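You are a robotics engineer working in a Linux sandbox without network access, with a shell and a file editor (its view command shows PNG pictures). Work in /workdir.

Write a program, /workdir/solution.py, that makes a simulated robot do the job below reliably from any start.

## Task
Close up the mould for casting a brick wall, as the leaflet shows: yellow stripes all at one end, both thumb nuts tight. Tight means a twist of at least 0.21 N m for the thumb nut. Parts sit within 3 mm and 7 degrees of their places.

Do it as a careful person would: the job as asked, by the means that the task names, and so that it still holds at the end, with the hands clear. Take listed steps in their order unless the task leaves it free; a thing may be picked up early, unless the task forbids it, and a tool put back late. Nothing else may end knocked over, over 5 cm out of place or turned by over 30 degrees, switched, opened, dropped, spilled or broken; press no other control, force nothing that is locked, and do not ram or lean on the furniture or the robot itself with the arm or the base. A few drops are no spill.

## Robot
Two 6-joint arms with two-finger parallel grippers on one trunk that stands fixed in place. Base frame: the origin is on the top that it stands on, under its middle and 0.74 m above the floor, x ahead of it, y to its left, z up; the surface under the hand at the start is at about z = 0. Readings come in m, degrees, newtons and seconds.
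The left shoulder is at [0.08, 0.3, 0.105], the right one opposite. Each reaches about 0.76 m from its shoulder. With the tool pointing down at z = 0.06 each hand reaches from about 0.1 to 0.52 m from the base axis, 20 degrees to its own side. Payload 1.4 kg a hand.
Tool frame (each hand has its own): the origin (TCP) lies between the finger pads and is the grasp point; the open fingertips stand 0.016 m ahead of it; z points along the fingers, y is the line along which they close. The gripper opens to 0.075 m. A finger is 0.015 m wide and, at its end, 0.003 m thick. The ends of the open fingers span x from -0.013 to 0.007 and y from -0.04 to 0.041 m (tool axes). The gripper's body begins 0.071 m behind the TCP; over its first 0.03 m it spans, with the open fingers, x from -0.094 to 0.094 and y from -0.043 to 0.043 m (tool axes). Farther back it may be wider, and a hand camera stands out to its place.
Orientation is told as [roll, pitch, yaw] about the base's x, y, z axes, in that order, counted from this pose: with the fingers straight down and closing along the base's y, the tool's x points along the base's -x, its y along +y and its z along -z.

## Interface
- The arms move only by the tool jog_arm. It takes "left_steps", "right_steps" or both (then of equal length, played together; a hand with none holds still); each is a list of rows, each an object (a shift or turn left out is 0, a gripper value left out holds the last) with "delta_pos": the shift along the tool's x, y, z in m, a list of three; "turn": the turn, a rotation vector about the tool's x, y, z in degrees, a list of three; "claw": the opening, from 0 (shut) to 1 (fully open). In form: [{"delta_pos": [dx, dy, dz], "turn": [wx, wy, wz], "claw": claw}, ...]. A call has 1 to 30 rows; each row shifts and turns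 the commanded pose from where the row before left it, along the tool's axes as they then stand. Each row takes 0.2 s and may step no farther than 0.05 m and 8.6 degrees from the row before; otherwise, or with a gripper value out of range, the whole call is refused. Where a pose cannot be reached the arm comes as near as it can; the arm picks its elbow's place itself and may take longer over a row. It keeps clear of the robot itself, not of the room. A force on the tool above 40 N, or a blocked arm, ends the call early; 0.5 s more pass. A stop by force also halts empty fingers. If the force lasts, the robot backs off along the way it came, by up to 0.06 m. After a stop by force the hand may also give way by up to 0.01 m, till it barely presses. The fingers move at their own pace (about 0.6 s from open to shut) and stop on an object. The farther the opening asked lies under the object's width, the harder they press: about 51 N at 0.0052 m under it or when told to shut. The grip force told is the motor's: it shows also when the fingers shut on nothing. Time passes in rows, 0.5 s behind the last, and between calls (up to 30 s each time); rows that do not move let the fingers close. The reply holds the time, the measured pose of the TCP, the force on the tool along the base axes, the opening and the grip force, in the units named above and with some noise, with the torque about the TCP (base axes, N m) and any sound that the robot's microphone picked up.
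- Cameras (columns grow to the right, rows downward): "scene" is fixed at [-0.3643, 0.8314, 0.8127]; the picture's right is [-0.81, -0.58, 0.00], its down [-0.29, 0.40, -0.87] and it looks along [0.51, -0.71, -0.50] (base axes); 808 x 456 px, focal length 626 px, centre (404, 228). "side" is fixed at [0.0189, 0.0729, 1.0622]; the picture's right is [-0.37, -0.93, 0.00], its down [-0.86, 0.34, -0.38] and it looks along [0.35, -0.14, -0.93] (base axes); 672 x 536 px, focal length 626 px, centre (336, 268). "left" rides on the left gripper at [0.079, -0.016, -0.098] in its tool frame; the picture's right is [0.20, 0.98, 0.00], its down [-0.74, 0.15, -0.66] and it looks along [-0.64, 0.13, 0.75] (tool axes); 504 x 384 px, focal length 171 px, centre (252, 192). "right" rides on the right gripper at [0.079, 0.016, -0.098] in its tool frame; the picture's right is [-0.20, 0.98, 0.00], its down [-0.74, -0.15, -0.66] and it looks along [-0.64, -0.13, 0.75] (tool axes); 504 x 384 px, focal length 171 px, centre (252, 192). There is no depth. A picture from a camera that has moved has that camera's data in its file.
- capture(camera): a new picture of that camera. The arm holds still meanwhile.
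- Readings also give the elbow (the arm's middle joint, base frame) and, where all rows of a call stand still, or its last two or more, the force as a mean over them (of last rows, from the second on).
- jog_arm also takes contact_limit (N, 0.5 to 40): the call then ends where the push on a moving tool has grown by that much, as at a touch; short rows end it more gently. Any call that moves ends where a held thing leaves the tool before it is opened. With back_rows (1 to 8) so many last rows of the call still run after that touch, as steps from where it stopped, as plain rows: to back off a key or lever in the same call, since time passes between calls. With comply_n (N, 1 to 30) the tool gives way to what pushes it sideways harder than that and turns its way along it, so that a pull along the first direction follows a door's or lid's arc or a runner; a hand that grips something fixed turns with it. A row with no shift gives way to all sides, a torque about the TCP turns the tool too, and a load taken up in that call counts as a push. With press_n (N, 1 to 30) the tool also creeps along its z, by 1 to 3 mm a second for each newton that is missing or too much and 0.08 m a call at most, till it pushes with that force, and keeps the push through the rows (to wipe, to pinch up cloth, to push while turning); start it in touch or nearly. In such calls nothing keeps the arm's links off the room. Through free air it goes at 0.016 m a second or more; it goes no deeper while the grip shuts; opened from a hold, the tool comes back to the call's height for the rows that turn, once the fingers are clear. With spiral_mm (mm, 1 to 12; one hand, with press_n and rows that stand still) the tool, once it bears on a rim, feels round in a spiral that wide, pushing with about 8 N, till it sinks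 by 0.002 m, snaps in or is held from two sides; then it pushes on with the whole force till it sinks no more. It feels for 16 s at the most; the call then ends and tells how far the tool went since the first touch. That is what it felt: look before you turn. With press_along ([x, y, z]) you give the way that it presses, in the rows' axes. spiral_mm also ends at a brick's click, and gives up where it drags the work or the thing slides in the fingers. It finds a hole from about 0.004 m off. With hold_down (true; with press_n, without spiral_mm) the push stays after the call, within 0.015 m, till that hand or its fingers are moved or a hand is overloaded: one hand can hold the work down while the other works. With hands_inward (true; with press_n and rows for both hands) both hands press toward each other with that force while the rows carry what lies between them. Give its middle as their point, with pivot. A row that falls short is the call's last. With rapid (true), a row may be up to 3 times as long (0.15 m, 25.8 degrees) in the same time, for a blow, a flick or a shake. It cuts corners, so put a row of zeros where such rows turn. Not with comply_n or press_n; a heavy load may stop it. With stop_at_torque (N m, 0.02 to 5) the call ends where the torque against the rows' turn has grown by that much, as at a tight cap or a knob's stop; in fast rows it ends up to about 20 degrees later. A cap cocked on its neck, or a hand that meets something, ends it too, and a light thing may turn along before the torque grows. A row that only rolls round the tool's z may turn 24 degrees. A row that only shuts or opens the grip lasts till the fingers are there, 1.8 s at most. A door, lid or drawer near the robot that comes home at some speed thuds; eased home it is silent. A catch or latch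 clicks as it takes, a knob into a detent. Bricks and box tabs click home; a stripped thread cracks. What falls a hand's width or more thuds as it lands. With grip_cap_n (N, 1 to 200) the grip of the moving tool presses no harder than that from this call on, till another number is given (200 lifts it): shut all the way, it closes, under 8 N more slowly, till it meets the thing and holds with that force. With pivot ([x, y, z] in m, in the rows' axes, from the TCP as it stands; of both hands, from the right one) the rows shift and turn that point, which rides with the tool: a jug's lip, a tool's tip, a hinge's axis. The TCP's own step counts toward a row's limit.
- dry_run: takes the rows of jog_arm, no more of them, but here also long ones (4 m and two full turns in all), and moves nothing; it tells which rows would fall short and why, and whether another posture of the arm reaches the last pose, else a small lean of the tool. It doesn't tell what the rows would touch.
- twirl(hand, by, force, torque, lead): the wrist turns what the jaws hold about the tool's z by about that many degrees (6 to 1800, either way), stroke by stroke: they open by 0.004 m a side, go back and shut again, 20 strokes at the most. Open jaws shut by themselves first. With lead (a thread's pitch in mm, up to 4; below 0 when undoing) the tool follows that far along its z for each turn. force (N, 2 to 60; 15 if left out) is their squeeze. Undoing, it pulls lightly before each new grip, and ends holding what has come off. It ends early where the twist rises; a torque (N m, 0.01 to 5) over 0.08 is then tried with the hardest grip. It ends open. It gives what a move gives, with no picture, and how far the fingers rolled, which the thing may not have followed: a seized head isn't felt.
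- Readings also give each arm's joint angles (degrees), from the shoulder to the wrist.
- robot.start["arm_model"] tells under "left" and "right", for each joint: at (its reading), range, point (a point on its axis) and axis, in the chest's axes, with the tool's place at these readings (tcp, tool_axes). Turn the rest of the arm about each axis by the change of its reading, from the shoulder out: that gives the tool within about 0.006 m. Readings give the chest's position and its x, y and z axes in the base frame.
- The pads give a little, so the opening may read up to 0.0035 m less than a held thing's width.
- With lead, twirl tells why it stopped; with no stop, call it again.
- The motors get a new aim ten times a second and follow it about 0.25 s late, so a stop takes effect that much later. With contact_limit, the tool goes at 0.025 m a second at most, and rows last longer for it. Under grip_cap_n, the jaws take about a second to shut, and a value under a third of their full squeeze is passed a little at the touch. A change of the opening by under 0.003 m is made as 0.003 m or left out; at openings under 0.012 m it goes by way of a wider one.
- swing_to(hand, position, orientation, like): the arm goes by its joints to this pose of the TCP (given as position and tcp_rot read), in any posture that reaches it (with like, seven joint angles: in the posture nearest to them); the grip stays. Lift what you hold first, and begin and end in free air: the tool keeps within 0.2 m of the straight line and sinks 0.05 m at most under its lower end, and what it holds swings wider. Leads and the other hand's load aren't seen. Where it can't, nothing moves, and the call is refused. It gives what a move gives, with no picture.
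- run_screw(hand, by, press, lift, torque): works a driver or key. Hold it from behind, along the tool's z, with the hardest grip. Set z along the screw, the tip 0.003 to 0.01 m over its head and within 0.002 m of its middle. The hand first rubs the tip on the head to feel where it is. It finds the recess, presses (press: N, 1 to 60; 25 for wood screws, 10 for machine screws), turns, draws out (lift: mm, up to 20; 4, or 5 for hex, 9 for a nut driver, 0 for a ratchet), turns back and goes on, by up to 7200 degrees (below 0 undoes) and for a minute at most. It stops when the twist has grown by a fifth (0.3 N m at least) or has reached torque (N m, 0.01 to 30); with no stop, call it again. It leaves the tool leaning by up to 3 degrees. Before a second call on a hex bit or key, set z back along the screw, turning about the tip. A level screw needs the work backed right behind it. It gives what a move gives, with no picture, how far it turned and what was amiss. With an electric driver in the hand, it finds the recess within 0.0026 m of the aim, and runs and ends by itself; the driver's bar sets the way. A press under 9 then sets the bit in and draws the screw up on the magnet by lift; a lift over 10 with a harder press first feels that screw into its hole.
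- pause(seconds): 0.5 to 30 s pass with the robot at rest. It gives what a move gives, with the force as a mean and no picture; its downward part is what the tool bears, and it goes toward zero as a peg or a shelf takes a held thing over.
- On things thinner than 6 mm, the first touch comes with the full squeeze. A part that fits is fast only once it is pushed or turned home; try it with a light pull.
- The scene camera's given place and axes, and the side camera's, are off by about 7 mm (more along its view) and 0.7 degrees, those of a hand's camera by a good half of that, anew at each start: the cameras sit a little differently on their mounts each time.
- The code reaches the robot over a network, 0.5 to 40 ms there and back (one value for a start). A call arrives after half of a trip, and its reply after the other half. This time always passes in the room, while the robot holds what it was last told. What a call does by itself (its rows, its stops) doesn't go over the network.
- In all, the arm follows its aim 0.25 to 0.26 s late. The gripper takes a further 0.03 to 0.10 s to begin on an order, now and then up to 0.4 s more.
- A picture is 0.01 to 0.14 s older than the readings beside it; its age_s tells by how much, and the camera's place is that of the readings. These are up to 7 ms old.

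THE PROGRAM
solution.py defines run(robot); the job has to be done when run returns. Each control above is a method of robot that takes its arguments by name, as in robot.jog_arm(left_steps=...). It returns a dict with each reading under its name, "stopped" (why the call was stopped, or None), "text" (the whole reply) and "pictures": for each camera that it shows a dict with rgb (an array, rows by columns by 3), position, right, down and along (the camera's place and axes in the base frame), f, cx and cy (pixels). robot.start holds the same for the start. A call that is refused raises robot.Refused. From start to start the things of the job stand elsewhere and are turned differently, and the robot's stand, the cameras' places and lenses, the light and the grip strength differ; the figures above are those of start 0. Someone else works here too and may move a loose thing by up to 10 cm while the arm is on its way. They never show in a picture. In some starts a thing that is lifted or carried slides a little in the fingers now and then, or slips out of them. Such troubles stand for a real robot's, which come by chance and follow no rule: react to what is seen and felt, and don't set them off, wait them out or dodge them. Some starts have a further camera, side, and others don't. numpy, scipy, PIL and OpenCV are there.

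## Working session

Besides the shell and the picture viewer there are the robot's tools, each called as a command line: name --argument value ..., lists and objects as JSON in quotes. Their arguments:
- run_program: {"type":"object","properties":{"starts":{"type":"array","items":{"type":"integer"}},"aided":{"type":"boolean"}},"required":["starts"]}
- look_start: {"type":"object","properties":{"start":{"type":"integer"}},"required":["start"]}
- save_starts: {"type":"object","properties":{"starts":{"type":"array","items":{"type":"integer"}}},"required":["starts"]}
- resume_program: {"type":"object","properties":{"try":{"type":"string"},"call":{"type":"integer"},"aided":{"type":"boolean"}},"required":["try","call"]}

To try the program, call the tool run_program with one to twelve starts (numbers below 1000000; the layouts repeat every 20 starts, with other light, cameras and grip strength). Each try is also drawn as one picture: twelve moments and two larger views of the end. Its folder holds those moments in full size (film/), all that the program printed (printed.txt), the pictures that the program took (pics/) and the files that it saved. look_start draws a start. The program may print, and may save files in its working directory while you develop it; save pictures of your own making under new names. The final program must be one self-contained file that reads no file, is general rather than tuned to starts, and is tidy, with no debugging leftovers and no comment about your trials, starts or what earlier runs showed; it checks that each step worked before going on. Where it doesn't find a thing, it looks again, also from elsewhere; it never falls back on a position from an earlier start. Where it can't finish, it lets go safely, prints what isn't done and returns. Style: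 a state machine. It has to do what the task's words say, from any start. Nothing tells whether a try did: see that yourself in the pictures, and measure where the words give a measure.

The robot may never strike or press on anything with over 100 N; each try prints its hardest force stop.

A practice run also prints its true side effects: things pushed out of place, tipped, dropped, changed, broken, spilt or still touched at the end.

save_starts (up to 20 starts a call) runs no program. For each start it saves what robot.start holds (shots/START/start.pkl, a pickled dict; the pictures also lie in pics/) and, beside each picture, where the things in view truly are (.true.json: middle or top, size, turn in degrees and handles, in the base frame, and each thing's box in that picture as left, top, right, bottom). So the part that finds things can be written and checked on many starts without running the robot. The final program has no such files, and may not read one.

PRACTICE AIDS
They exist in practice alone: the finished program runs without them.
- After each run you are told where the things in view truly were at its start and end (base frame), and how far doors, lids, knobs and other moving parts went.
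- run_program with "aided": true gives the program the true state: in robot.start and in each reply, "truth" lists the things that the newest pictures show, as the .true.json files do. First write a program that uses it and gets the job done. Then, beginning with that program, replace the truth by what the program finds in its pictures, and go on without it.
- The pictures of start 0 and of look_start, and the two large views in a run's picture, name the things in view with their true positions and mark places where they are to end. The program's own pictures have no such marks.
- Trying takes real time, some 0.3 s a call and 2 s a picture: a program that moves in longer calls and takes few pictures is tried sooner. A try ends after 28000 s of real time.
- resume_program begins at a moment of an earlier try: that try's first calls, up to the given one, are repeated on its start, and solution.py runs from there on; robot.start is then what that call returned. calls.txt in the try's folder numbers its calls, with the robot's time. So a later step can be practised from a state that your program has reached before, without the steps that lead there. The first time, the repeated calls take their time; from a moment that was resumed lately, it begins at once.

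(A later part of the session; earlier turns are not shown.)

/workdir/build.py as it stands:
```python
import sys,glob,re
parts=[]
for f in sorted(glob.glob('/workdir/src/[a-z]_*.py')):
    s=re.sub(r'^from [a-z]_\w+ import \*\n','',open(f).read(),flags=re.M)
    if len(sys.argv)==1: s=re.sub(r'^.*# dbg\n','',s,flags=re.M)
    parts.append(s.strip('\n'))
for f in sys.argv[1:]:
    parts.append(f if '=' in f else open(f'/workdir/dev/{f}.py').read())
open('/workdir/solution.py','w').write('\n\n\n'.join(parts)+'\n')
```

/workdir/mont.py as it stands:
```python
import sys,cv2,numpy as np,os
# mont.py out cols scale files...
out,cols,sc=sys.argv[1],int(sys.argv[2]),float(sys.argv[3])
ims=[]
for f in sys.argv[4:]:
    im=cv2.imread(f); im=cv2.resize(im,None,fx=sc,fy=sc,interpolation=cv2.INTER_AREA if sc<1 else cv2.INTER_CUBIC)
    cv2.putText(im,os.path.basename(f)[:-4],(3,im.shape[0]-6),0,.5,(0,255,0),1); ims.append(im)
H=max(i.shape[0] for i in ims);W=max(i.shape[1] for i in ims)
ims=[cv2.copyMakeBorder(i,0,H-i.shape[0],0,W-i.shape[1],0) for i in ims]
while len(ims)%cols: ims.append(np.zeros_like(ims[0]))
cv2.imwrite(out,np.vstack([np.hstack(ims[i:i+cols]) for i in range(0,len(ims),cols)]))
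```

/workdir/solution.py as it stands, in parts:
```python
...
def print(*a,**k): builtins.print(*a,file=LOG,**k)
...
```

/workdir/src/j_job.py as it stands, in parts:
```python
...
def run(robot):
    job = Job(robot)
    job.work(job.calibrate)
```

```bash
cd /workdir && python3 build.py && awk 'length>120' solution.py; grep -n 'dbg\|truth\|checkpoint\|note(' solution.py; python3 -c "import solution; print('ok')"; python3 -m pyflakes solution.py 2>/dev/null; cp solution.py dev/final_067.py; diff dev/final_053.py solution.py
```

```text
ok
1497a1498,1506
> def widest_opening(arm, grasp, obstacles):
>     """How far the fingers can open from a grasp and draw back, without coming nearer to anything than they must."""
>     tools = backed_off(arm.pose, np.array([[0], [0.5], [1]]) * BACK_OFF)
>     openings = np.array([grasp.opening(gap) for gap in spaced(LEAVING_GAP, 10 * MM, 1.5 * MM)])
>     balls = np.array([moved_beads(tools, hand_beads(arm.side, opening)) for opening in openings])
>     rooms = clearance(balls[..., None, :], obstacles, 6 * MM)
>     return openings[np.logical_and.accumulate((rooms > rooms[0] - MM).all((1, 2)))][-1]
> 
> 
1545a1555,1561
> def least_merit(thing):
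>     """What a thing has to score from close by; the white cores show faintly, above all on the white table."""
>     if thing.kind is WINDOW:
>         return 0.35 if thing.foot[2] < 8 * MM else 0.46
>     return 0.75 * sure_merit(thing.kind)
> 
> 
1746c1762
<         return found > 0.45 + 0.1 * thing.askew and worth > (0.35 if kind is WINDOW else 0.75 * sure_merit(kind))
---
>         return found > 0.45 + 0.1 * thing.askew and worth > least_merit(thing)
1756,1758c1772,1773
<             if found > 0.75 and len(close) > 1:
<                 thing.pose = trial.pose
<             elif expected > 25 and found < (0.6 if thing.kind.large else 0.3):
---
>             off_colour = len(views) > 1 and evidence(close, trial, others)[1, 0] < 0.05
>             if expected > 25 and (off_colour or found < (0.6 if thing.kind.large else 0.3)):
1759a1775,1776
>             elif found > 0.75 and len(close) > 1:
>                 thing.pose = trial.pose
1794a1812,1816
>     def whim(self):
>         """How much other grasps should be preferred, after the usual ones have failed."""
>         return 0.5 * max(self.tries - 4, 0)
> 
>     @property
2009c2031
< SOFT_GRIP, FULL_GRIP = 18, 200
---
> SLACK_GRIP, SOFT_GRIP, FULL_GRIP = 3, 18, 200
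2048a2071,2073
>     def lies_on_mould(self, part):
>         return floor_under(self.stack, part.middle) > 0
> 
2124a2150,2151
>         if any(part.kind is UPPER and self.lies_on_mould(part) for part in self.loose):
>             return self.uncover
2129c2156,2158
<         return self.plan if wanted & {part.kind for part in self.loose} else self.search
---
>         if not wanted & {part.kind for part in self.loose}:
>             return self.search
>         return self.check_cores if UPPER in wanted else self.plan
2136c2165
<         fallen = [(seat, part) for seat, part in pairs if floor_under(self.stack, part.middle) > 0]
---
>         fallen = [(seat, part) for seat, part in pairs if self.lies_on_mould(part)]
2140c2169
<             self.move = Planner(place, part, 0.5 * max(seat.tries - 4, 0)).plan(end, hover_height(seat, end))
---
>             self.move = Planner(place, part, seat.whim).plan(end, hover_height(seat, end))
2150a2180,2190
>     def uncover(self):
>         """Plan to take off an upper half that lies amiss on the mould, since it may have upset the cores."""
>         planner = Planner(self.place, self.place.of_kind(UPPER)[0], self.seat.whim)
>         for spot in planner.free_poses(4):
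>             self.move = move = planner.plan(spot, 0)
>             if np.isfinite(move.cost):
>                 self.arm, move.spot = move.arm, spot if move.spot is None else move.spot
>                 return self.approach
>         self.lose(planner.part)
>         raise Trouble("no hand can take the upper mould half off")
> 
2197a2238,2243
>     def check_cores(self):
>         """See from several sides that each core stands in its hole, before the upper half hides them."""
>         self.check_round(self.place.close_views(self.place.of_kind(LOWER)[0], 3, 0.05))
>         self.note_seated()
>         return self.plan if self.seat in self.next_seats and self.place.of_kind(UPPER) else self.choose
> 
2222c2268
<         arm.set_fingers(0)
---
>         arm.set_fingers(0, grip_cap_n=FULL_GRIP)
2237c2283
<         arm.set_fingers(move.grasp.opening(move.gap))
---
>         arm.set_fingers(move.grasp.opening(move.gap), grip_cap_n=FULL_GRIP)
2367a2414
>         """Let a squashed part spread gently, open the fingers well clear of it, and draw back."""
2370a2418,2420
>         if part.kind.soft:
>             arm.set_fingers(0, grip_cap_n=SLACK_GRIP)
>         arm.set_fingers(widest_opening(arm, self.move.grasp, self.place.obstacles(arm)))
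2372d2421
<         arm.set_fingers(self.move.grasp.opening(LEAVING_GAP))
```

run_program --starts '[380,381,382,383,384,385,386]'

```text
start 380: the program ran to its end; ended at 1216 s after 790 calls; force stops 0; side effects: none; picture: runs/067_start380/film.png
truly, at the start (base frame, m): mould clamp base middle [0.221, -0.166, 0.04], turned -172.0 degrees; lower mould half middle [0.247, 0.151, 0.009], turned -120.0 degrees; window core middle [0.396, 0.139, 0.013], turned -176.0 degrees; door core middle [0.264, -0.048, 0.013], turned -133.0 degrees; window core middle [0.365, 0.082, 0.013], turned -101.0 degrees; round vent core middle [0.547, 0.179, 0.013], turned 13.0 degrees; upper mould half middle [0.455, 0.105, 0.008], turned -90.0 degrees; plywood clamp plate middle [0.43, -0.122, 0.015], turned -89.0 degrees; pressure collar middle [0.263, -0.349, 0.005], turned -142.0 degrees; pressure collar middle [0.539, -0.392, 0.005], turned 144.0 degrees; pouring cup middle [0.152, -0.409, 0.018], turned -14.0 degrees; air riser middle [0.37, -0.181, 0.019], turned 123.0 degrees; air riser middle [0.391, -0.333, 0.019], turned 36.0 degrees; thumb nut middle [0.315, -0.379, 0.008], turned -31.0 degrees; thumb nut middle [0.318, -0.433, 0.008], turned -73.0 degrees; slate roof middle [0.43, 0.335, 0.026], turned -90.0 degrees
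truly, at the end (base frame, m): mould clamp base middle [0.221, -0.165, 0.04], turned -173.0 degrees; lower mould half middle [0.22, -0.165, 0.018], turned -173.0 degrees; window core middle [0.201, -0.171, 0.026], turned 97.0 degrees; door core middle [0.227, -0.161, 0.026], turned -173.0 degrees; window core middle [0.256, -0.164, 0.026], turned -83.0 degrees; round vent core middle [0.178, -0.176, 0.026], turned -60.0 degrees; upper mould half middle [0.22, -0.164, 0.035], turned -173.0 degrees; plywood clamp plate middle [0.221, -0.165, 0.048], turned -173.0 degrees; pressure collar middle [0.316, -0.153, 0.058], turned -101.0 degrees; pressure collar middle [0.125, -0.178, 0.058], turned -45.0 degrees; pouring cup middle [0.279, -0.157, 0.061], turned 158.0 degrees; air riser middle [0.163, -0.186, 0.063], turned -135.0 degrees; air riser middle [0.16, -0.158, 0.063], turned 97.0 degrees; thumb nut middle [0.316, -0.153, 0.07], turned -103.0 degrees; thumb nut middle [0.125, -0.178, 0.07], turned 50.0 degrees; grooved timber post middle [0.26, 0.373, 0.041], turned -90.0 degrees
Trouble: the lower mould half is not where it was.
Trouble: the lower mould half slipped out of the left hand.
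Trouble: the pouring cup slipped out of the right hand.
The mould is closed up and both thumb nuts are tight.

start 381: the program ran to its end; ended at 1162 s after 691 calls; force stops 0; side effects: none; picture: runs/067_start381/film.png
truly, at the start (base frame, m): mould clamp base middle [0.308, -0.109, 0.04], turned -85.0 degrees; lower mould half middle [0.264, 0.063, 0.009], turned 177.0 degrees; window core middle [0.124, -0.094, 0.013], turned -8.0 degrees; door core middle [0.089, 0.099, 0.013], turned 150.0 degrees; window core middle [0.271, 0.216, 0.013], turned -81.0 degrees; round vent core middle [0.308, 0.144, 0.013], turned -50.0 degrees; upper mould half middle [0.457, 0.1, 0.008], turned -68.0 degrees; plywood clamp plate middle [0.43, -0.125, 0.015], turned -90.0 degrees; pressure collar middle [0.205, -0.066, 0.005], turned 132.0 degrees; pressure collar middle [0.138, -0.216, 0.005], turned 129.0 degrees; pouring cup middle [0.495, -0.036, 0.018], turned 127.0 degrees; air riser middle [0.475, -0.363, 0.019], turned 119.0 degrees; air riser middle [0.368, -0.338, 0.019], turned 135.0 degrees; thumb nut middle [0.31, -0.275, 0.008], turned 89.0 degrees; thumb nut middle [0.293, -0.417, 0.008], turned -100.0 degrees; slate roof middle [0.43, 0.335, 0.026], turned -90.0 degrees
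truly, at the end (base frame, m): mould clamp base middle [0.308, -0.109, 0.04], turned -84.0 degrees; lower mould half middle [0.308, -0.108, 0.018], turned -84.0 degrees; window core middle [0.309, -0.072, 0.026], turned -85.0 degrees; door core middle [0.304, -0.101, 0.026], turned -84.0 degrees; window core middle [0.314, -0.128, 0.026], turned -84.0 degrees; upper mould half middle [0.308, -0.109, 0.035], turned -85.0 degrees; plywood clamp plate middle [0.308, -0.108, 0.048], turned -85.0 degrees; pressure collar middle [0.317, -0.204, 0.058], turned 60.0 degrees; pressure collar middle [0.299, -0.014, 0.058], turned 72.0 degrees; pouring cup middle [0.303, -0.05, 0.061], turned 174.0 degrees; air riser middle [0.328, -0.167, 0.063], turned 120.0 degrees; air riser middle [0.3, -0.169, 0.063], turned 142.0 degrees; thumb nut middle [0.299, -0.013, 0.07], turned 87.0 degrees; thumb nut middle [0.317, -0.204, 0.07], turned 155.0 degrees; grooved timber post middle [0.26, 0.325, 0.041], turned -90.0 degrees; grooved timber post middle [0.26, 0.373, 0.041], turned -90.0 degrees
Trouble: the collar is not where it was.
Trouble: the clamp plate slipped out of the right hand.
Trouble: the collar may not sit in its place.
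The mould is closed up and both thumb nuts are tight.

start 382: the program ran to its end; ended at 997 s after 601 calls; force stops 0; side effects: none; picture: runs/067_start382/film.png
truly, at the start (base frame, m): mould clamp base middle [0.231, -0.497, 0.04], turned 180.0 degrees; lower mould half middle [0.302, -0.369, 0.009], turned -179.0 degrees; window core middle [0.312, -0.312, 0.013], turned 130.0 degrees; door core middle [0.264, -0.291, 0.013], turned 134.0 degrees; window core middle [0.344, -0.111, 0.013], turned -40.0 degrees; round vent core middle [0.426, -0.258, 0.013], turned 43.0 degrees; upper mould half middle [0.438, -0.155, 0.008], turned -77.0 degrees; plywood clamp plate middle [0.43, -0.425, 0.015], turned -90.0 degrees; pressure collar middle [0.501, -0.388, 0.005], turned 127.0 degrees; pressure collar middle [0.51, -0.586, 0.005], turned -90.0 degrees; pouring cup middle [0.453, -0.682, 0.018], turned -33.0 degrees; air riser middle [0.1, -0.586, 0.019], turned -176.0 degrees; air riser middle [0.065, -0.556, 0.019], turned -179.0 degrees; thumb nut middle [0.287, -0.673, 0.008], turned -55.0 degrees; thumb nut middle [0.377, -0.703, 0.008], turned 78.0 degrees; brick chimney middle [0.475, 0.272, 0.021], turned -90.0 degrees
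truly, at the end (base frame, m): mould clamp base middle [0.231, -0.497, 0.04], turned 180.0 degrees; lower mould half middle [0.231, -0.497, 0.018], turned 180.0 degrees; window core middle [0.266, -0.501, 0.026], turned 0.0 degrees; door core middle [0.238, -0.494, 0.026], turned 180.0 degrees; window core middle [0.21, -0.501, 0.026], turned -1.0 degrees; round vent core middle [0.188, -0.503, 0.026], turned -29.0 degrees; upper mould half middle [0.231, -0.498, 0.035], turned 179.0 degrees; plywood clamp plate middle [0.23, -0.498, 0.048], turned 180.0 degrees; pressure collar middle [0.326, -0.497, 0.058], turned 153.0 degrees; pressure collar middle [0.136, -0.496, 0.058], turned 172.0 degrees; pouring cup middle [0.289, -0.498, 0.061], turned -26.0 degrees; air riser middle [0.17, -0.512, 0.062], turned -155.0 degrees; air riser middle [0.17, -0.483, 0.062], turned -53.0 degrees; thumb nut middle [0.327, -0.498, 0.07], turned 136.0 degrees; thumb nut middle [0.135, -0.497, 0.07], turned -20.0 degrees; window panel middle [0.353, 0.427, 0.035], turned -90.0 degrees
The mould is closed up and both thumb nuts are tight.

start 383: the program ran to its end; ended at 1046 s after 650 calls; force stops 0; side effects: none; picture: runs/067_start383/film.png
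truly, at the start (base frame, m): mould clamp base middle [0.25, -0.323, 0.04], turned -89.0 degrees; lower mould half middle [0.136, -0.14, 0.009], turned 169.0 degrees; window core middle [0.174, -0.35, 0.013], turned -56.0 degrees; door core middle [0.319, -0.285, 0.013], turned 174.0 degrees; window core middle [0.382, -0.199, 0.013], turned 99.0 degrees; round vent core middle [0.449, -0.41, 0.013], turned 112.0 degrees; upper mould half middle [0.338, -0.089, 0.008], turned -135.0 degrees; plywood clamp plate middle [0.38, -0.375, 0.015], turned -90.0 degrees; pressure collar middle [0.443, -0.233, 0.005], turned 173.0 degrees; pressure collar middle [0.126, -0.452, 0.005], turned 169.0 degrees; pouring cup middle [0.445, -0.616, 0.018], turned 148.0 degrees; air riser middle [0.176, -0.532, 0.019], turned 163.0 degrees; air riser middle [0.393, -0.695, 0.019], turned 111.0 degrees; thumb nut middle [0.301, -0.519, 0.008], turned -51.0 degrees; thumb nut middle [0.253, -0.599, 0.008], turned 71.0 degrees; brick chimney middle [0.425, 0.322, 0.021], turned -90.0 degrees
truly, at the end (base frame, m): mould clamp base middle [0.249, -0.323, 0.04], turned -89.0 degrees; lower mould half middle [0.249, -0.323, 0.018], turned -89.0 degrees; window core middle [0.252, -0.287, 0.026], turned -89.0 degrees; door core middle [0.246, -0.315, 0.026], turned 91.0 degrees; window core middle [0.253, -0.343, 0.026], turned -179.0 degrees; round vent core middle [0.256, -0.366, 0.027], turned -156.0 degrees; upper mould half middle [0.249, -0.322, 0.035], turned -89.0 degrees; plywood clamp plate middle [0.249, -0.323, 0.048], turned -89.0 degrees; pressure collar middle [0.25, -0.418, 0.058], turned 81.0 degrees; pressure collar middle [0.247, -0.228, 0.058], turned -90.0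 degrees; pouring cup middle [0.248, -0.265, 0.061], turned -116.0 degrees; air riser middle [0.236, -0.384, 0.063], turned 166.0 degrees; air riser middle [0.264, -0.383, 0.063], turned -157.0 degrees; thumb nut middle [0.247, -0.227, 0.07], turned -86.0 degrees; thumb nut middle [0.251, -0.419, 0.07], turned 57.0 degrees; goods shed base middle [0.296, 0.3, 0.01], turned -90.0 degrees
Trouble: the fingers missed the air riser.
The mould is closed up and both thumb nuts are tight.

start 384: the program ran to its end; ended at 1103 s after 1016 calls; force stops 0; side effects: none; picture: runs/067_start384/film.png
truly, at the start (base frame, m): mould clamp base middle [0.288, -0.106, 0.04], turned -96.0 degrees; lower mould half middle [0.236, 0.154, 0.009], turned 17.0 degrees; window core middle [0.202, 0.016, 0.013], turned 39.0 degrees; door core middle [0.374, 0.002, 0.013], turned 90.0 degrees; window core middle [0.17, -0.11, 0.013], turned 25.0 degrees; round vent core middle [0.182, 0.07, 0.013], turned -138.0 degrees; upper mould half middle [0.436, 0.184, 0.008], turned -168.0 degrees; plywood clamp plate middle [0.43, -0.125, 0.015], turned -90.0 degrees; pressure collar middle [0.351, -0.395, 0.005], turned -32.0 degrees; pressure collar middle [0.175, -0.203, 0.005], turned -42.0 degrees; pouring cup middle [0.491, -0.298, 0.018], turned -37.0 degrees; air riser middle [0.241, -0.356, 0.019], turned 170.0 degrees; air riser middle [0.115, -0.198, 0.019], turned 168.0 degrees; thumb nut middle [0.305, -0.266, 0.008], turned 107.0 degrees; thumb nut middle [0.198, -0.313, 0.008], turned -49.0 degrees; slate roof middle [0.43, 0.335, 0.026], turned -90.0 degrees
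truly, at the end (base frame, m): mould clamp base middle [0.288, -0.106, 0.04], turned -95.0 degrees; lower mould half middle [0.288, -0.106, 0.018], turned -95.0 degrees; window core middle [0.29, -0.127, 0.026], turned 85.0 degrees; door core middle [0.286, -0.098, 0.026], turned 85.0 degrees; window core middle [0.296, -0.07, 0.026], turned -6.0 degrees; round vent core middle [0.29, -0.149, 0.027], turned 170.0 degrees; upper mould half middle [0.288, -0.106, 0.035], turned -96.0 degrees; plywood clamp plate middle [0.289, -0.106, 0.048], turned -95.0 degrees; pressure collar middle [0.279, -0.202, 0.058], turned -1.0 degrees; pressure collar middle [0.298, -0.011, 0.058], turned 6.0 degrees; pouring cup middle [0.294, -0.048, 0.061], turned 41.0 degrees; air riser middle [0.297, -0.167, 0.063], turned -141.0 degrees; air riser middle [0.269, -0.164, 0.063], turned -91.0 degrees; thumb nut middle [0.279, -0.202, 0.07], turned 165.0 degrees; thumb nut middle [0.297, -0.011, 0.07], turned -30.0 degrees; grooved timber post middle [0.26, 0.325, 0.041], turned -90.0 degrees
Trouble: the fingers missed the upper mould half.
Trouble: the air riser is not where it was.
The mould is closed up and both thumb nuts are tight.

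start 385: the program ran to its end; ended at 1030 s after 784 calls; force stops 0; side effects: none; picture: runs/067_start385/film.png
truly, at the start (base frame, m): mould clamp base middle [0.256, -0.323, 0.04], turned 86.0 degrees; lower mould half middle [0.193, -0.143, 0.009], turned 8.0 degrees; window core middle [0.401, -0.18, 0.013], turned -97.0 degrees; door core middle [0.314, -0.157, 0.013], turned -170.0 degrees; window core middle [0.161, -0.263, 0.013], turned 101.0 degrees; round vent core middle [0.35, 0.001, 0.013], turned 57.0 degrees; upper mould half middle [0.449, -0.063, 0.008], turned -86.0 degrees; plywood clamp plate middle [0.43, -0.325, 0.015], turned -90.0 degrees; pressure collar middle [0.473, -0.565, 0.005], turned 60.0 degrees; pressure collar middle [0.127, -0.457, 0.005], turned 73.0 degrees; pouring cup middle [0.125, -0.543, 0.018], turned 109.0 degrees; air riser middle [0.364, -0.286, 0.019], turned 104.0 degrees; air riser middle [0.07, -0.538, 0.019], turned 32.0 degrees; thumb nut middle [0.235, -0.49, 0.008], turned 53.0 degrees; thumb nut middle [0.336, -0.515, 0.008], turned 64.0 degrees; water butt middle [0.475, 0.266, 0.015], turned -90.0 degrees
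truly, at the end (base frame, m): mould clamp base middle [0.256, -0.323, 0.04], turned 86.0 degrees; lower mould half middle [0.256, -0.323, 0.018], turned 86.0 degrees; window core middle [0.253, -0.303, 0.026], turned 176.0 degrees; door core middle [0.258, -0.332, 0.026], turned 86.0 degrees; window core middle [0.249, -0.359, 0.026], turned -4.0 degrees; round vent core middle [0.253, -0.28, 0.026], turned 98.0 degrees; upper mould half middle [0.255, -0.324, 0.035], turned 86.0 degrees; plywood clamp plate middle [0.256, -0.324, 0.048], turned 86.0 degrees; pressure collar middle [0.262, -0.228, 0.058], turned 96.0 degrees; pressure collar middle [0.249, -0.418, 0.058], turned 138.0 degrees; pouring cup middle [0.252, -0.382, 0.061], turned 51.0 degrees; air riser middle [0.245, -0.263, 0.063], turned 91.0 degrees; air riser middle [0.273, -0.265, 0.063], turned -4.0 degrees; thumb nut middle [0.249, -0.419, 0.07], turned -37.0 degrees; thumb nut middle [0.262, -0.228, 0.07], turned -41.0 degrees; goods shed base middle [0.346, 0.35, 0.01], turned -90.0 degrees
The mould is closed up and both thumb nuts are tight.

start 386: the program ran to its end; ended at 1435 s after 1154 calls; force stops 0; side effects: none; picture: runs/067_start386/film.png
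truly, at the start (base frame, m): mould clamp base middle [0.293, -0.234, 0.04], turned -89.0 degrees; lower mould half middle [0.142, -0.079, 0.009], turned -74.0 degrees; window core middle [0.283, 0.003, 0.013], turned 30.0 degrees; door core middle [0.37, -0.138, 0.013], turned -11.0 degrees; window core middle [0.173, 0.033, 0.013], turned -41.0 degrees; round vent core middle [0.225, -0.223, 0.013], turned -146.0 degrees; upper mould half middle [0.435, 0.014, 0.008], turned -98.0 degrees; plywood clamp plate middle [0.43, -0.225, 0.015], turned -90.0 degrees; pressure collar middle [0.132, -0.381, 0.005], turned -165.0 degrees; pressure collar middle [0.195, -0.38, 0.005], turned -16.0 degrees; pouring cup middle [0.359, -0.44, 0.018], turned -17.0 degrees; air riser middle [0.219, -0.18, 0.019], turned -175.0 degrees; air riser middle [0.346, -0.485, 0.019], turned -70.0 degrees; thumb nut middle [0.293, -0.393, 0.008], turned -113.0 degrees; thumb nut middle [0.303, -0.466, 0.008], turned -24.0 degrees; slate roof middle [0.43, 0.235, 0.026], turned -90.0 degrees
truly, at the end (base frame, m): mould clamp base middle [0.293, -0.234, 0.04], turned -89.0 degrees; lower mould half middle [0.293, -0.234, 0.018], turned -89.0 degrees; window core middle [0.297, -0.254, 0.027], turned 91.0 degrees; door core middle [0.29, -0.226, 0.026], turned 91.0 degrees; window core middle [0.296, -0.198, 0.026], turned -89.0 degrees; round vent core middle [0.3, -0.277, 0.027], turned 144.0 degrees; upper mould half middle [0.294, -0.234, 0.035], turned -89.0 degrees; plywood clamp plate middle [0.293, -0.233, 0.048], turned -89.0 degrees; pressure collar middle [0.292, -0.139, 0.058], turned 124.0 degrees; pressure collar middle [0.294, -0.33, 0.058], turned 28.0 degrees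; pouring cup middle [0.292, -0.175, 0.061], turned 99.0 degrees; air riser middle [0.28, -0.293, 0.063], turned 113.0 degrees; air riser middle [0.307, -0.293, 0.063], turned -41.0 degrees; thumb nut middle [0.291, -0.138, 0.07], turned -118.0 degrees; thumb nut middle [0.295, -0.33, 0.07], turned -19.0 degrees; grooved timber post middle [0.26, 0.273, 0.041], turned -90.0 degrees
Trouble: the lower mould half slipped out of the right hand.
Trouble: the upper mould half is not where it was.
The mould is closed up and both thumb nuts are tight.
```

View /workdir/runs/067_start381/film.png

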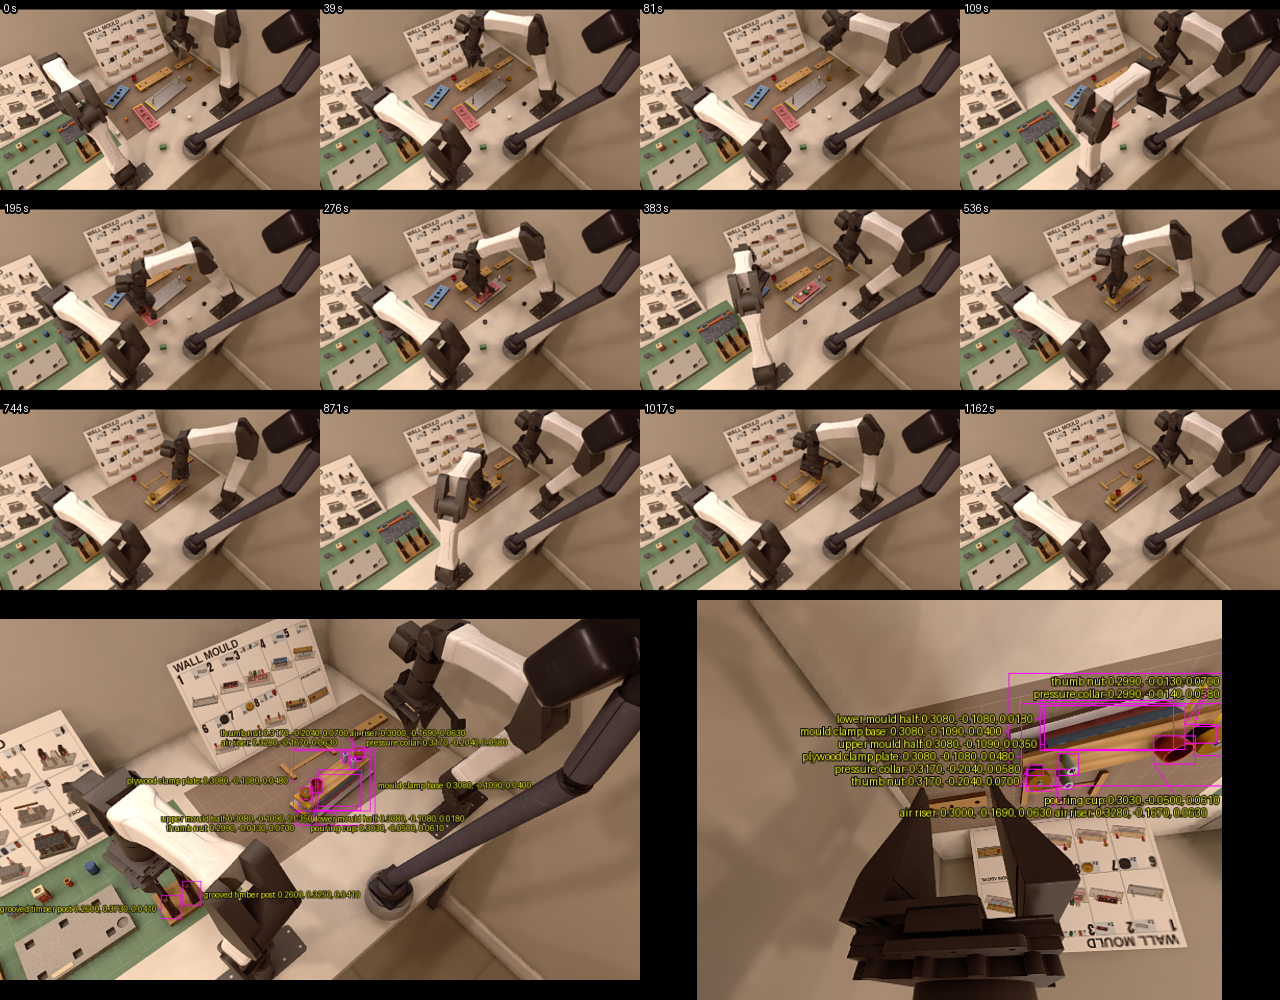

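run_program --starts '[387,388,389,390,391,392,393]'

```text
start 387: the program ran to its end; ended at 1191 s after 815 calls; force stops 0; side effects: none; picture: runs/068_start387/film.png
truly, at the start (base frame, m): mould clamp base middle [0.221, -0.185, 0.04], turned 92.0 degrees; lower mould half middle [0.128, 0.08, 0.009], turned 94.0 degrees; window core middle [0.286, 0.003, 0.013], turned 47.0 degrees; door core middle [0.269, 0.132, 0.013], turned -145.0 degrees; window core middle [0.1, -0.153, 0.013], turned -130.0 degrees; round vent core middle [0.146, -0.12, 0.013], turned 55.0 degrees; upper mould half middle [0.346, 0.154, 0.008], turned 80.0 degrees; plywood clamp plate middle [0.38, -0.125, 0.015], turned -90.0 degrees; pressure collar middle [0.442, -0.279, 0.005], turned -114.0 degrees; pressure collar middle [0.319, -0.371, 0.005], turned 148.0 degrees; pouring cup middle [0.3, -0.05, 0.018], turned -20.0 degrees; air riser middle [0.499, -0.388, 0.019], turned 96.0 degrees; air riser middle [0.323, -0.246, 0.019], turned -94.0 degrees; thumb nut middle [0.214, -0.341, 0.008], turned 66.0 degrees; thumb nut middle [0.283, -0.42, 0.008], turned 77.0 degrees; slate roof middle [0.38, 0.335, 0.026], turned -90.0 degrees
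truly, at the end (base frame, m): mould clamp base middle [0.22, -0.185, 0.04], turned 91.0 degrees; lower mould half middle [0.22, -0.186, 0.018], turned 91.0 degrees; window core middle [0.215, -0.166, 0.026], turned 1.0 degrees; door core middle [0.223, -0.194, 0.026], turned -89.0 degrees; window core middle [0.217, -0.222, 0.026], turned -178.0 degrees; round vent core middle [0.213, -0.143, 0.027], turned -29.0 degrees; upper mould half middle [0.22, -0.187, 0.035], turned 91.0 degrees; plywood clamp plate middle [0.22, -0.185, 0.048], turned 91.0 degrees; pressure collar middle [0.218, -0.09, 0.058], turned -135.0 degrees; pressure collar middle [0.223, -0.281, 0.058], turned 142.0 degrees; pouring cup middle [0.222, -0.243, 0.061], turned 22.0 degrees; air riser middle [0.205, -0.125, 0.063], turned 140.0 degrees; air riser middle [0.233, -0.124, 0.063], turned -61.0 degrees; thumb nut middle [0.222, -0.281, 0.07], turned 69.0 degrees; thumb nut middle [0.218, -0.089, 0.07], turned -147.0 degrees; grooved timber post middle [0.26, 0.325, 0.041], turned -90.0 degrees
Trouble: the lower mould half slipped out of the right hand.
The mould is closed up and both thumb nuts are tight.

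start 388: the program ran to its end; ended at 1071 s after 982 calls; force stops 0; side effects: none; picture: runs/068_start388/film.png
truly, at the start (base frame, m): mould clamp base middle [0.232, -0.15, 0.04], turned 164.0 degrees; lower mould half middle [0.165, 0.154, 0.009], turned -22.0 degrees; window core middle [0.34, 0.084, 0.013], turned 137.0 degrees; door core middle [0.29, -0.01, 0.013], turned 75.0 degrees; window core middle [0.555, 0.13, 0.013], turned 101.0 degrees; round vent core middle [0.302, 0.152, 0.013], turned 47.0 degrees; upper mould half middle [0.441, 0.086, 0.008], turned 78.0 degrees; plywood clamp plate middle [0.43, -0.125, 0.015], turned -90.0 degrees; pressure collar middle [0.311, -0.346, 0.005], turned 168.0 degrees; pressure collar middle [0.48, -0.4, 0.005], turned 12.0 degrees; pouring cup middle [0.391, -0.283, 0.018], turned -177.0 degrees; air riser middle [0.502, -0.159, 0.019], turned -135.0 degrees; air riser middle [0.331, -0.416, 0.019], turned -32.0 degrees; thumb nut middle [0.459, -0.343, 0.008], turned 146.0 degrees; thumb nut middle [0.217, -0.351, 0.008], turned 172.0 degrees; slate roof middle [0.43, 0.335, 0.026], turned -90.0 degrees
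truly, at the end (base frame, m): mould clamp base middle [0.232, -0.15, 0.04], turned 163.0 degrees; lower mould half middle [0.232, -0.149, 0.018], turned 163.0 degrees; window core middle [0.265, -0.164, 0.026], turned 164.0 degrees; door core middle [0.24, -0.149, 0.026], turned -16.0 degrees; window core middle [0.212, -0.148, 0.026], turned 74.0 degrees; round vent core middle [0.189, -0.143, 0.027], turned 67.0 degrees; upper mould half middle [0.232, -0.151, 0.035], turned 164.0 degrees; plywood clamp plate middle [0.232, -0.149, 0.048], turned 164.0 degrees; pressure collar middle [0.325, -0.177, 0.058], turned -160.0 degrees; pressure collar middle [0.141, -0.122, 0.058], turned 65.0 degrees; pouring cup middle [0.288, -0.166, 0.061], turned 163.0 degrees; air riser middle [0.171, -0.146, 0.063], turned -114.0 degrees; air riser middle [0.179, -0.119, 0.063], turned -40.0 degrees; thumb nut middle [0.14, -0.123, 0.07], turned -143.0 degrees; thumb nut middle [0.324, -0.177, 0.07], turned 162.0 degrees; grooved timber post middle [0.26, 0.325, 0.041], turned -90.0 degrees
Trouble: the window core did not go in.
Trouble: the window core may not sit in its place.
The mould is closed up and both thumb nuts are tight.

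start 389: the program ran to its end; ended at 1061 s after 678 calls; force stops 0; side effects: none; picture: runs/068_start389/film.png
truly, at the start (base frame, m): mould clamp base middle [0.24, -0.11, 0.04], turned -159.0 degrees; lower mould half middle [0.173, 0.079, 0.009], turned -13.0 degrees; window core middle [0.452, -0.032, 0.013], turned -114.0 degrees; door core middle [0.349, 0.064, 0.013], turned 42.0 degrees; window core middle [0.299, 0.018, 0.013], turned -160.0 degrees; round vent core middle [0.331, -0.25, 0.013], turned -125.0 degrees; upper mould half middle [0.425, 0.084, 0.008], turned -96.0 degrees; plywood clamp plate middle [0.431, -0.175, 0.015], turned -90.0 degrees; pressure collar middle [0.205, -0.254, 0.005], turned -126.0 degrees; pressure collar middle [0.479, -0.318, 0.005], turned 72.0 degrees; pouring cup middle [0.462, -0.452, 0.011], turned 105.0 degrees; air riser middle [0.168, -0.306, 0.019], turned -134.0 degrees; air riser middle [0.368, -0.468, 0.019], turned 70.0 degrees; thumb nut middle [0.504, -0.415, 0.008], turned 124.0 degrees; thumb nut middle [0.363, -0.4, 0.008], turned 103.0 degrees; slate roof middle [0.431, 0.285, 0.026], turned -90.0 degrees
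truly, at the end (base frame, m): mould clamp base middle [0.24, -0.111, 0.04], turned -159.0 degrees; lower mould half middle [0.24, -0.111, 0.018], turned -159.0 degrees; window core middle [0.223, -0.122, 0.026], turned -160.0 degrees; door core middle [0.247, -0.105, 0.026], turned -160.0 degrees; window core middle [0.276, -0.102, 0.026], turned -70.0 degrees; round vent core middle [0.202, -0.131, 0.026], turned -30.0 degrees; upper mould half middle [0.24, -0.11, 0.035], turned -160.0 degrees; plywood clamp plate middle [0.24, -0.11, 0.048], turned -159.0 degrees; pressure collar middle [0.33, -0.077, 0.058], turned -102.0 degrees; pressure collar middle [0.151, -0.144, 0.058], turned -180.0 degrees; pouring cup middle [0.295, -0.089, 0.061], turned -50.0 degrees; air riser middle [0.179, -0.118, 0.063], turned -118.0 degrees; air riser middle [0.19, -0.144, 0.063], turned -21.0 degrees; thumb nut middle [0.15, -0.145, 0.07], turned 143.0 degrees; thumb nut middle [0.33, -0.077, 0.07], turned 63.0 degrees; grooved timber post middle [0.261, 0.323, 0.041], turned -90.0 degrees
Trouble: the pouring cup slipped out of the right hand.
The mould is closed up and both thumb nuts are tight.

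start 390: the program ran to its end; ended at 958 s after 786 calls; force stops 0; side effects: none; picture: runs/068_start390/film.png
truly, at the start (base frame, m): mould clamp base middle [0.235, -0.131, 0.04], turned -32.0 degrees; lower mould half middle [0.265, 0.148, 0.009], turned -169.0 degrees; window core middle [0.486, -0.039, 0.013], turned -46.0 degrees; door core middle [0.163, -0.007, 0.013], turned -97.0 degrees; window core middle [0.222, 0.049, 0.013], turned -119.0 degrees; round vent core middle [0.334, 0.216, 0.013], turned 94.0 degrees; upper mould half middle [0.451, 0.159, 0.008], turned -87.0 degrees; plywood clamp plate middle [0.43, -0.125, 0.015], turned -90.0 degrees; pressure collar middle [0.481, -0.347, 0.005], turned -35.0 degrees; pressure collar middle [0.329, -0.297, 0.005], turned -33.0 degrees; pouring cup middle [0.253, -0.35, 0.018], turned -99.0 degrees; air riser middle [0.181, -0.402, 0.019], turned 41.0 degrees; air riser middle [0.223, -0.429, 0.019], turned 56.0 degrees; thumb nut middle [0.265, -0.296, 0.008], turned -140.0 degrees; thumb nut middle [0.312, -0.36, 0.008], turned 86.0 degrees; slate roof middle [0.43, 0.335, 0.026], turned -90.0 degrees
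truly, at the end (base frame, m): mould clamp base middle [0.235, -0.131, 0.04], turned -32.0 degrees; lower mould half middle [0.235, -0.131, 0.018], turned -32.0 degrees; window core middle [0.254, -0.138, 0.026], turned -122.0 degrees; door core middle [0.227, -0.129, 0.026], turned 148.0 degrees; window core middle [0.207, -0.108, 0.026], turned -122.0 degrees; round vent core middle [0.275, -0.148, 0.027], turned -153.0 degrees; upper mould half middle [0.236, -0.131, 0.035], turned -32.0 degrees; plywood clamp plate middle [0.236, -0.131, 0.048], turned -32.0 degrees; pressure collar middle [0.316, -0.182, 0.058], turned -7.0 degrees; pressure collar middle [0.154, -0.08, 0.058], turned 21.0 degrees; pouring cup middle [0.186, -0.1, 0.061], turned -81.0 degrees; air riser middle [0.279, -0.174, 0.063], turned -5.0 degrees; air riser middle [0.294, -0.151, 0.063], turned 149.0 degrees; thumb nut middle [0.154, -0.08, 0.07], turned 139.0 degrees; thumb nut middle [0.316, -0.182, 0.07], turned 142.0 degrees; grooved timber post middle [0.26, 0.325, 0.041], turned -90.0 degrees
The mould is closed up and both thumb nuts are tight.

start 391: the program ran to its end; ended at 995 s after 602 calls; force stops 0; side effects: none; picture: runs/068_start391/film.png
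truly, at the start (base frame, m): mould clamp base middle [0.219, -0.069, 0.04], turned 178.0 degrees; lower mould half middle [0.279, 0.124, 0.009], turned -90.0 degrees; window core middle [0.452, 0.016, 0.013], turned -30.0 degrees; door core middle [0.314, 0.014, 0.013], turned -146.0 degrees; window core middle [0.495, -0.108, 0.013], turned 20.0 degrees; round vent core middle [0.221, 0.011, 0.013], turned 22.0 degrees; upper mould half middle [0.427, 0.159, 0.008], turned 166.0 degrees; plywood clamp plate middle [0.43, -0.125, 0.015], turned -90.0 degrees; pressure collar middle [0.228, -0.147, 0.005], turned 163.0 degrees; pressure collar middle [0.277, -0.308, 0.005], turned 74.0 degrees; pouring cup middle [0.344, -0.208, 0.018], turned -115.0 degrees; air riser middle [0.48, -0.298, 0.019], turned -86.0 degrees; air riser middle [0.296, -0.403, 0.019], turned -104.0 degrees; thumb nut middle [0.243, -0.21, 0.008], turned 126.0 degrees; thumb nut middle [0.177, -0.344, 0.008], turned 154.0 degrees; slate roof middle [0.43, 0.335, 0.026], turned -90.0 degrees
truly, at the end (base frame, m): mould clamp base middle [0.219, -0.068, 0.04], turned 178.0 degrees; lower mould half middle [0.219, -0.068, 0.018], turned 178.0 degrees; window core middle [0.198, -0.071, 0.026], turned 178.0 degrees; door core middle [0.227, -0.065, 0.026], turned 178.0 degrees; window core middle [0.254, -0.073, 0.026], turned 88.0 degrees; round vent core middle [0.176, -0.072, 0.026], turned 49.0 degrees; upper mould half middle [0.219, -0.067, 0.035], turned 178.0 degrees; plywood clamp plate middle [0.218, -0.068, 0.048], turned 178.0 degrees; pressure collar middle [0.124, -0.064, 0.058], turned -60.0 degrees; pressure collar middle [0.315, -0.072, 0.058], turned 125.0 degrees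; pouring cup middle [0.276, -0.071, 0.061], turned -135.0 degrees; air riser middle [0.158, -0.079, 0.062], turned -30.0 degrees; air riser middle [0.159, -0.052, 0.062], turned -106.0 degrees; thumb nut middle [0.123, -0.064, 0.07], turned 139.0 degrees; thumb nut middle [0.315, -0.072, 0.07], turned 98.0 degrees; grooved timber post middle [0.26, 0.373, 0.041], turned -90.0 degrees
The mould is closed up and both thumb nuts are tight.

start 392: the program ran to its end; ended at 1032 s after 633 calls; force stops 0; side effects: none; picture: runs/068_start392/film.png
truly, at the start (base frame, m): mould clamp base middle [0.163, -0.056, 0.04], turned -106.0 degrees; lower mould half middle [0.183, 0.202, 0.009], turned 161.0 degrees; window core middle [0.276, -0.021, 0.013], turned -107.0 degrees; door core middle [0.554, 0.146, 0.013], turned 156.0 degrees; window core middle [0.288, -0.116, 0.013], turned -18.0 degrees; round vent core middle [0.429, 0.068, 0.013], turned 1.0 degrees; upper mould half middle [0.395, 0.147, 0.008], turned -12.0 degrees; plywood clamp plate middle [0.43, -0.125, 0.015], turned -90.0 degrees; pressure collar middle [0.483, -0.359, 0.005], turned 160.0 degrees; pressure collar middle [0.362, -0.099, 0.005], turned -76.0 degrees; pouring cup middle [0.232, -0.314, 0.018], turned 72.0 degrees; air riser middle [0.187, -0.324, 0.019], turned 175.0 degrees; air riser middle [0.369, -0.166, 0.019], turned 116.0 degrees; thumb nut middle [0.328, -0.213, 0.008], turned 134.0 degrees; thumb nut middle [0.258, -0.223, 0.008], turned -53.0 degrees; slate roof middle [0.43, 0.335, 0.026], turned -90.0 degrees
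truly, at the end (base frame, m): mould clamp base middle [0.163, -0.056, 0.04], turned -106.0 degrees; lower mould half middle [0.163, -0.056, 0.018], turned -106.0 degrees; window core middle [0.162, -0.077, 0.026], turned -106.0 degrees; door core middle [0.162, -0.048, 0.026], turned 74.0 degrees; window core middle [0.176, -0.023, 0.026], turned -105.0 degrees; upper mould half middle [0.163, -0.056, 0.035], turned -105.0 degrees; plywood clamp plate middle [0.164, -0.057, 0.048], turned -106.0 degrees; pressure collar middle [0.138, -0.148, 0.058], turned -165.0 degrees; pressure collar middle [0.19, 0.036, 0.058], turned -40.0 degrees; pouring cup middle [0.18, -0.001, 0.061], turned 179.0 degrees; air riser middle [0.134, -0.111, 0.063], turned -29.0 degrees; air riser middle [0.161, -0.118, 0.063], turned 112.0 degrees; thumb nut middle [0.138, -0.149, 0.07], turned 155.0 degrees; thumb nut middle [0.189, 0.036, 0.07], turned -82.0 degrees; grooved timber post middle [0.26, 0.325, 0.041], turned -90.0 degrees; grooved timber post middle [0.26, 0.373, 0.041], turned -90.0 degrees
The mould is closed up and both thumb nuts are tight.

start 393: the program ran to its end; ended at 1035 s after 690 calls; force stops 0; side effects: none; picture: runs/068_start393/film.png
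truly, at the start (base frame, m): mould clamp base middle [0.227, -0.233, 0.04], turned -92.0 degrees; lower mould half middle [0.208, 0.039, 0.009], turned -39.0 degrees; window core middle [0.331, 0.103, 0.013], turned 179.0 degrees; door core middle [0.036, -0.105, 0.013], turned -108.0 degrees; window core middle [0.012, -0.176, 0.013], turned 165.0 degrees; round vent core middle [0.398, -0.234, 0.013], turned -95.0 degrees; upper mould half middle [0.364, -0.019, 0.008], turned -79.0 degrees; plywood clamp plate middle [0.33, -0.225, 0.015], turned -90.0 degrees; pressure collar middle [0.372, -0.407, 0.005], turned -53.0 degrees; pouring cup middle [0.18, -0.399, 0.018], turned 39.0 degrees; air riser middle [0.266, -0.541, 0.019], turned -43.0 degrees; air riser middle [0.39, -0.281, 0.019], turned -138.0 degrees; thumb nut middle [0.255, -0.41, 0.008], turned 116.0 degrees; water butt middle [0.375, 0.366, 0.015], turned -90.0 degrees; slate roof middle [0.33, 0.235, 0.026], turned -90.0 degrees; mould leaflet middle [0.528, -0.236, 0.133], turned -91.0 degrees
truly, at the end (base frame, m): mould clamp base middle [0.227, -0.233, 0.04], turned -93.0 degrees; lower mould half middle [0.227, -0.233, 0.018], turned -93.0 degrees; window core middle [0.231, -0.253, 0.027], turned 177.0 degrees; door core middle [0.225, -0.225, 0.026], turned -93.0 degrees; window core middle [0.233, -0.197, 0.026], turned -3.0 degrees; round vent core middle [0.231, -0.277, 0.027], turned 157.0 degrees; upper mould half middle [0.228, -0.233, 0.035], turned -93.0 degrees; plywood clamp plate middle [0.226, -0.233, 0.048], turned -93.0 degrees; pressure collar middle [0.232, -0.136, 0.058], turned -53.0 degrees; pressure collar middle [0.223, -0.328, 0.058], turned -13.0 degrees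; pouring cup middle [0.229, -0.175, 0.061], turned -162.0 degrees; air riser middle [0.21, -0.293, 0.063], turned 44.0 degrees; air riser middle [0.238, -0.294, 0.063], turned 170.0 degrees; thumb nut middle [0.222, -0.329, 0.07], turned 90.0 degrees; thumb nut middle [0.232, -0.137, 0.07], turned 20.0 degrees; grooved timber post middle [0.21, 0.273, 0.041], turned -90.0 degrees
Trouble: the window core is not where it was.
Trouble: the thumb nut is not tight yet.
The mould is closed up and both thumb nuts are tight.
```

```bash
cd /workdir && python3 - <<'E'
import cv2,glob,numpy as np,subprocess
fs=sorted(glob.glob('runs/068_start392/pics/*_[lr]*.png'))
print(len(fs))
# pictures with much blue near the fingers or much pink: around the placing of the upper half
sc=[]
for f in fs:
    im=cv2.imread(f).astype(int); b,g,r=im[...,0],im[...,1],im[...,2]
    sc.append((((b-r)>35)[:230,150:360].mean(),f))
idx=[i for i,(s,f) in enumerate(sc) if s>.12]
print([(fs[i][-13:],round(sc[i][0],2)) for i in idx])
lo=max(i for i in idx)
pick=fs[lo-9:lo+3]
subprocess.run(['python3','mont.py','/tmp/m.png','4','0.9',*pick])
E
```

```text
162
[('/205_left.png', np.float64(0.13)), ('/249_left.png', np.float64(0.13)), ('/253_left.png', np.float64(0.13)), ('/255_left.png', np.float64(0.13))]
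```

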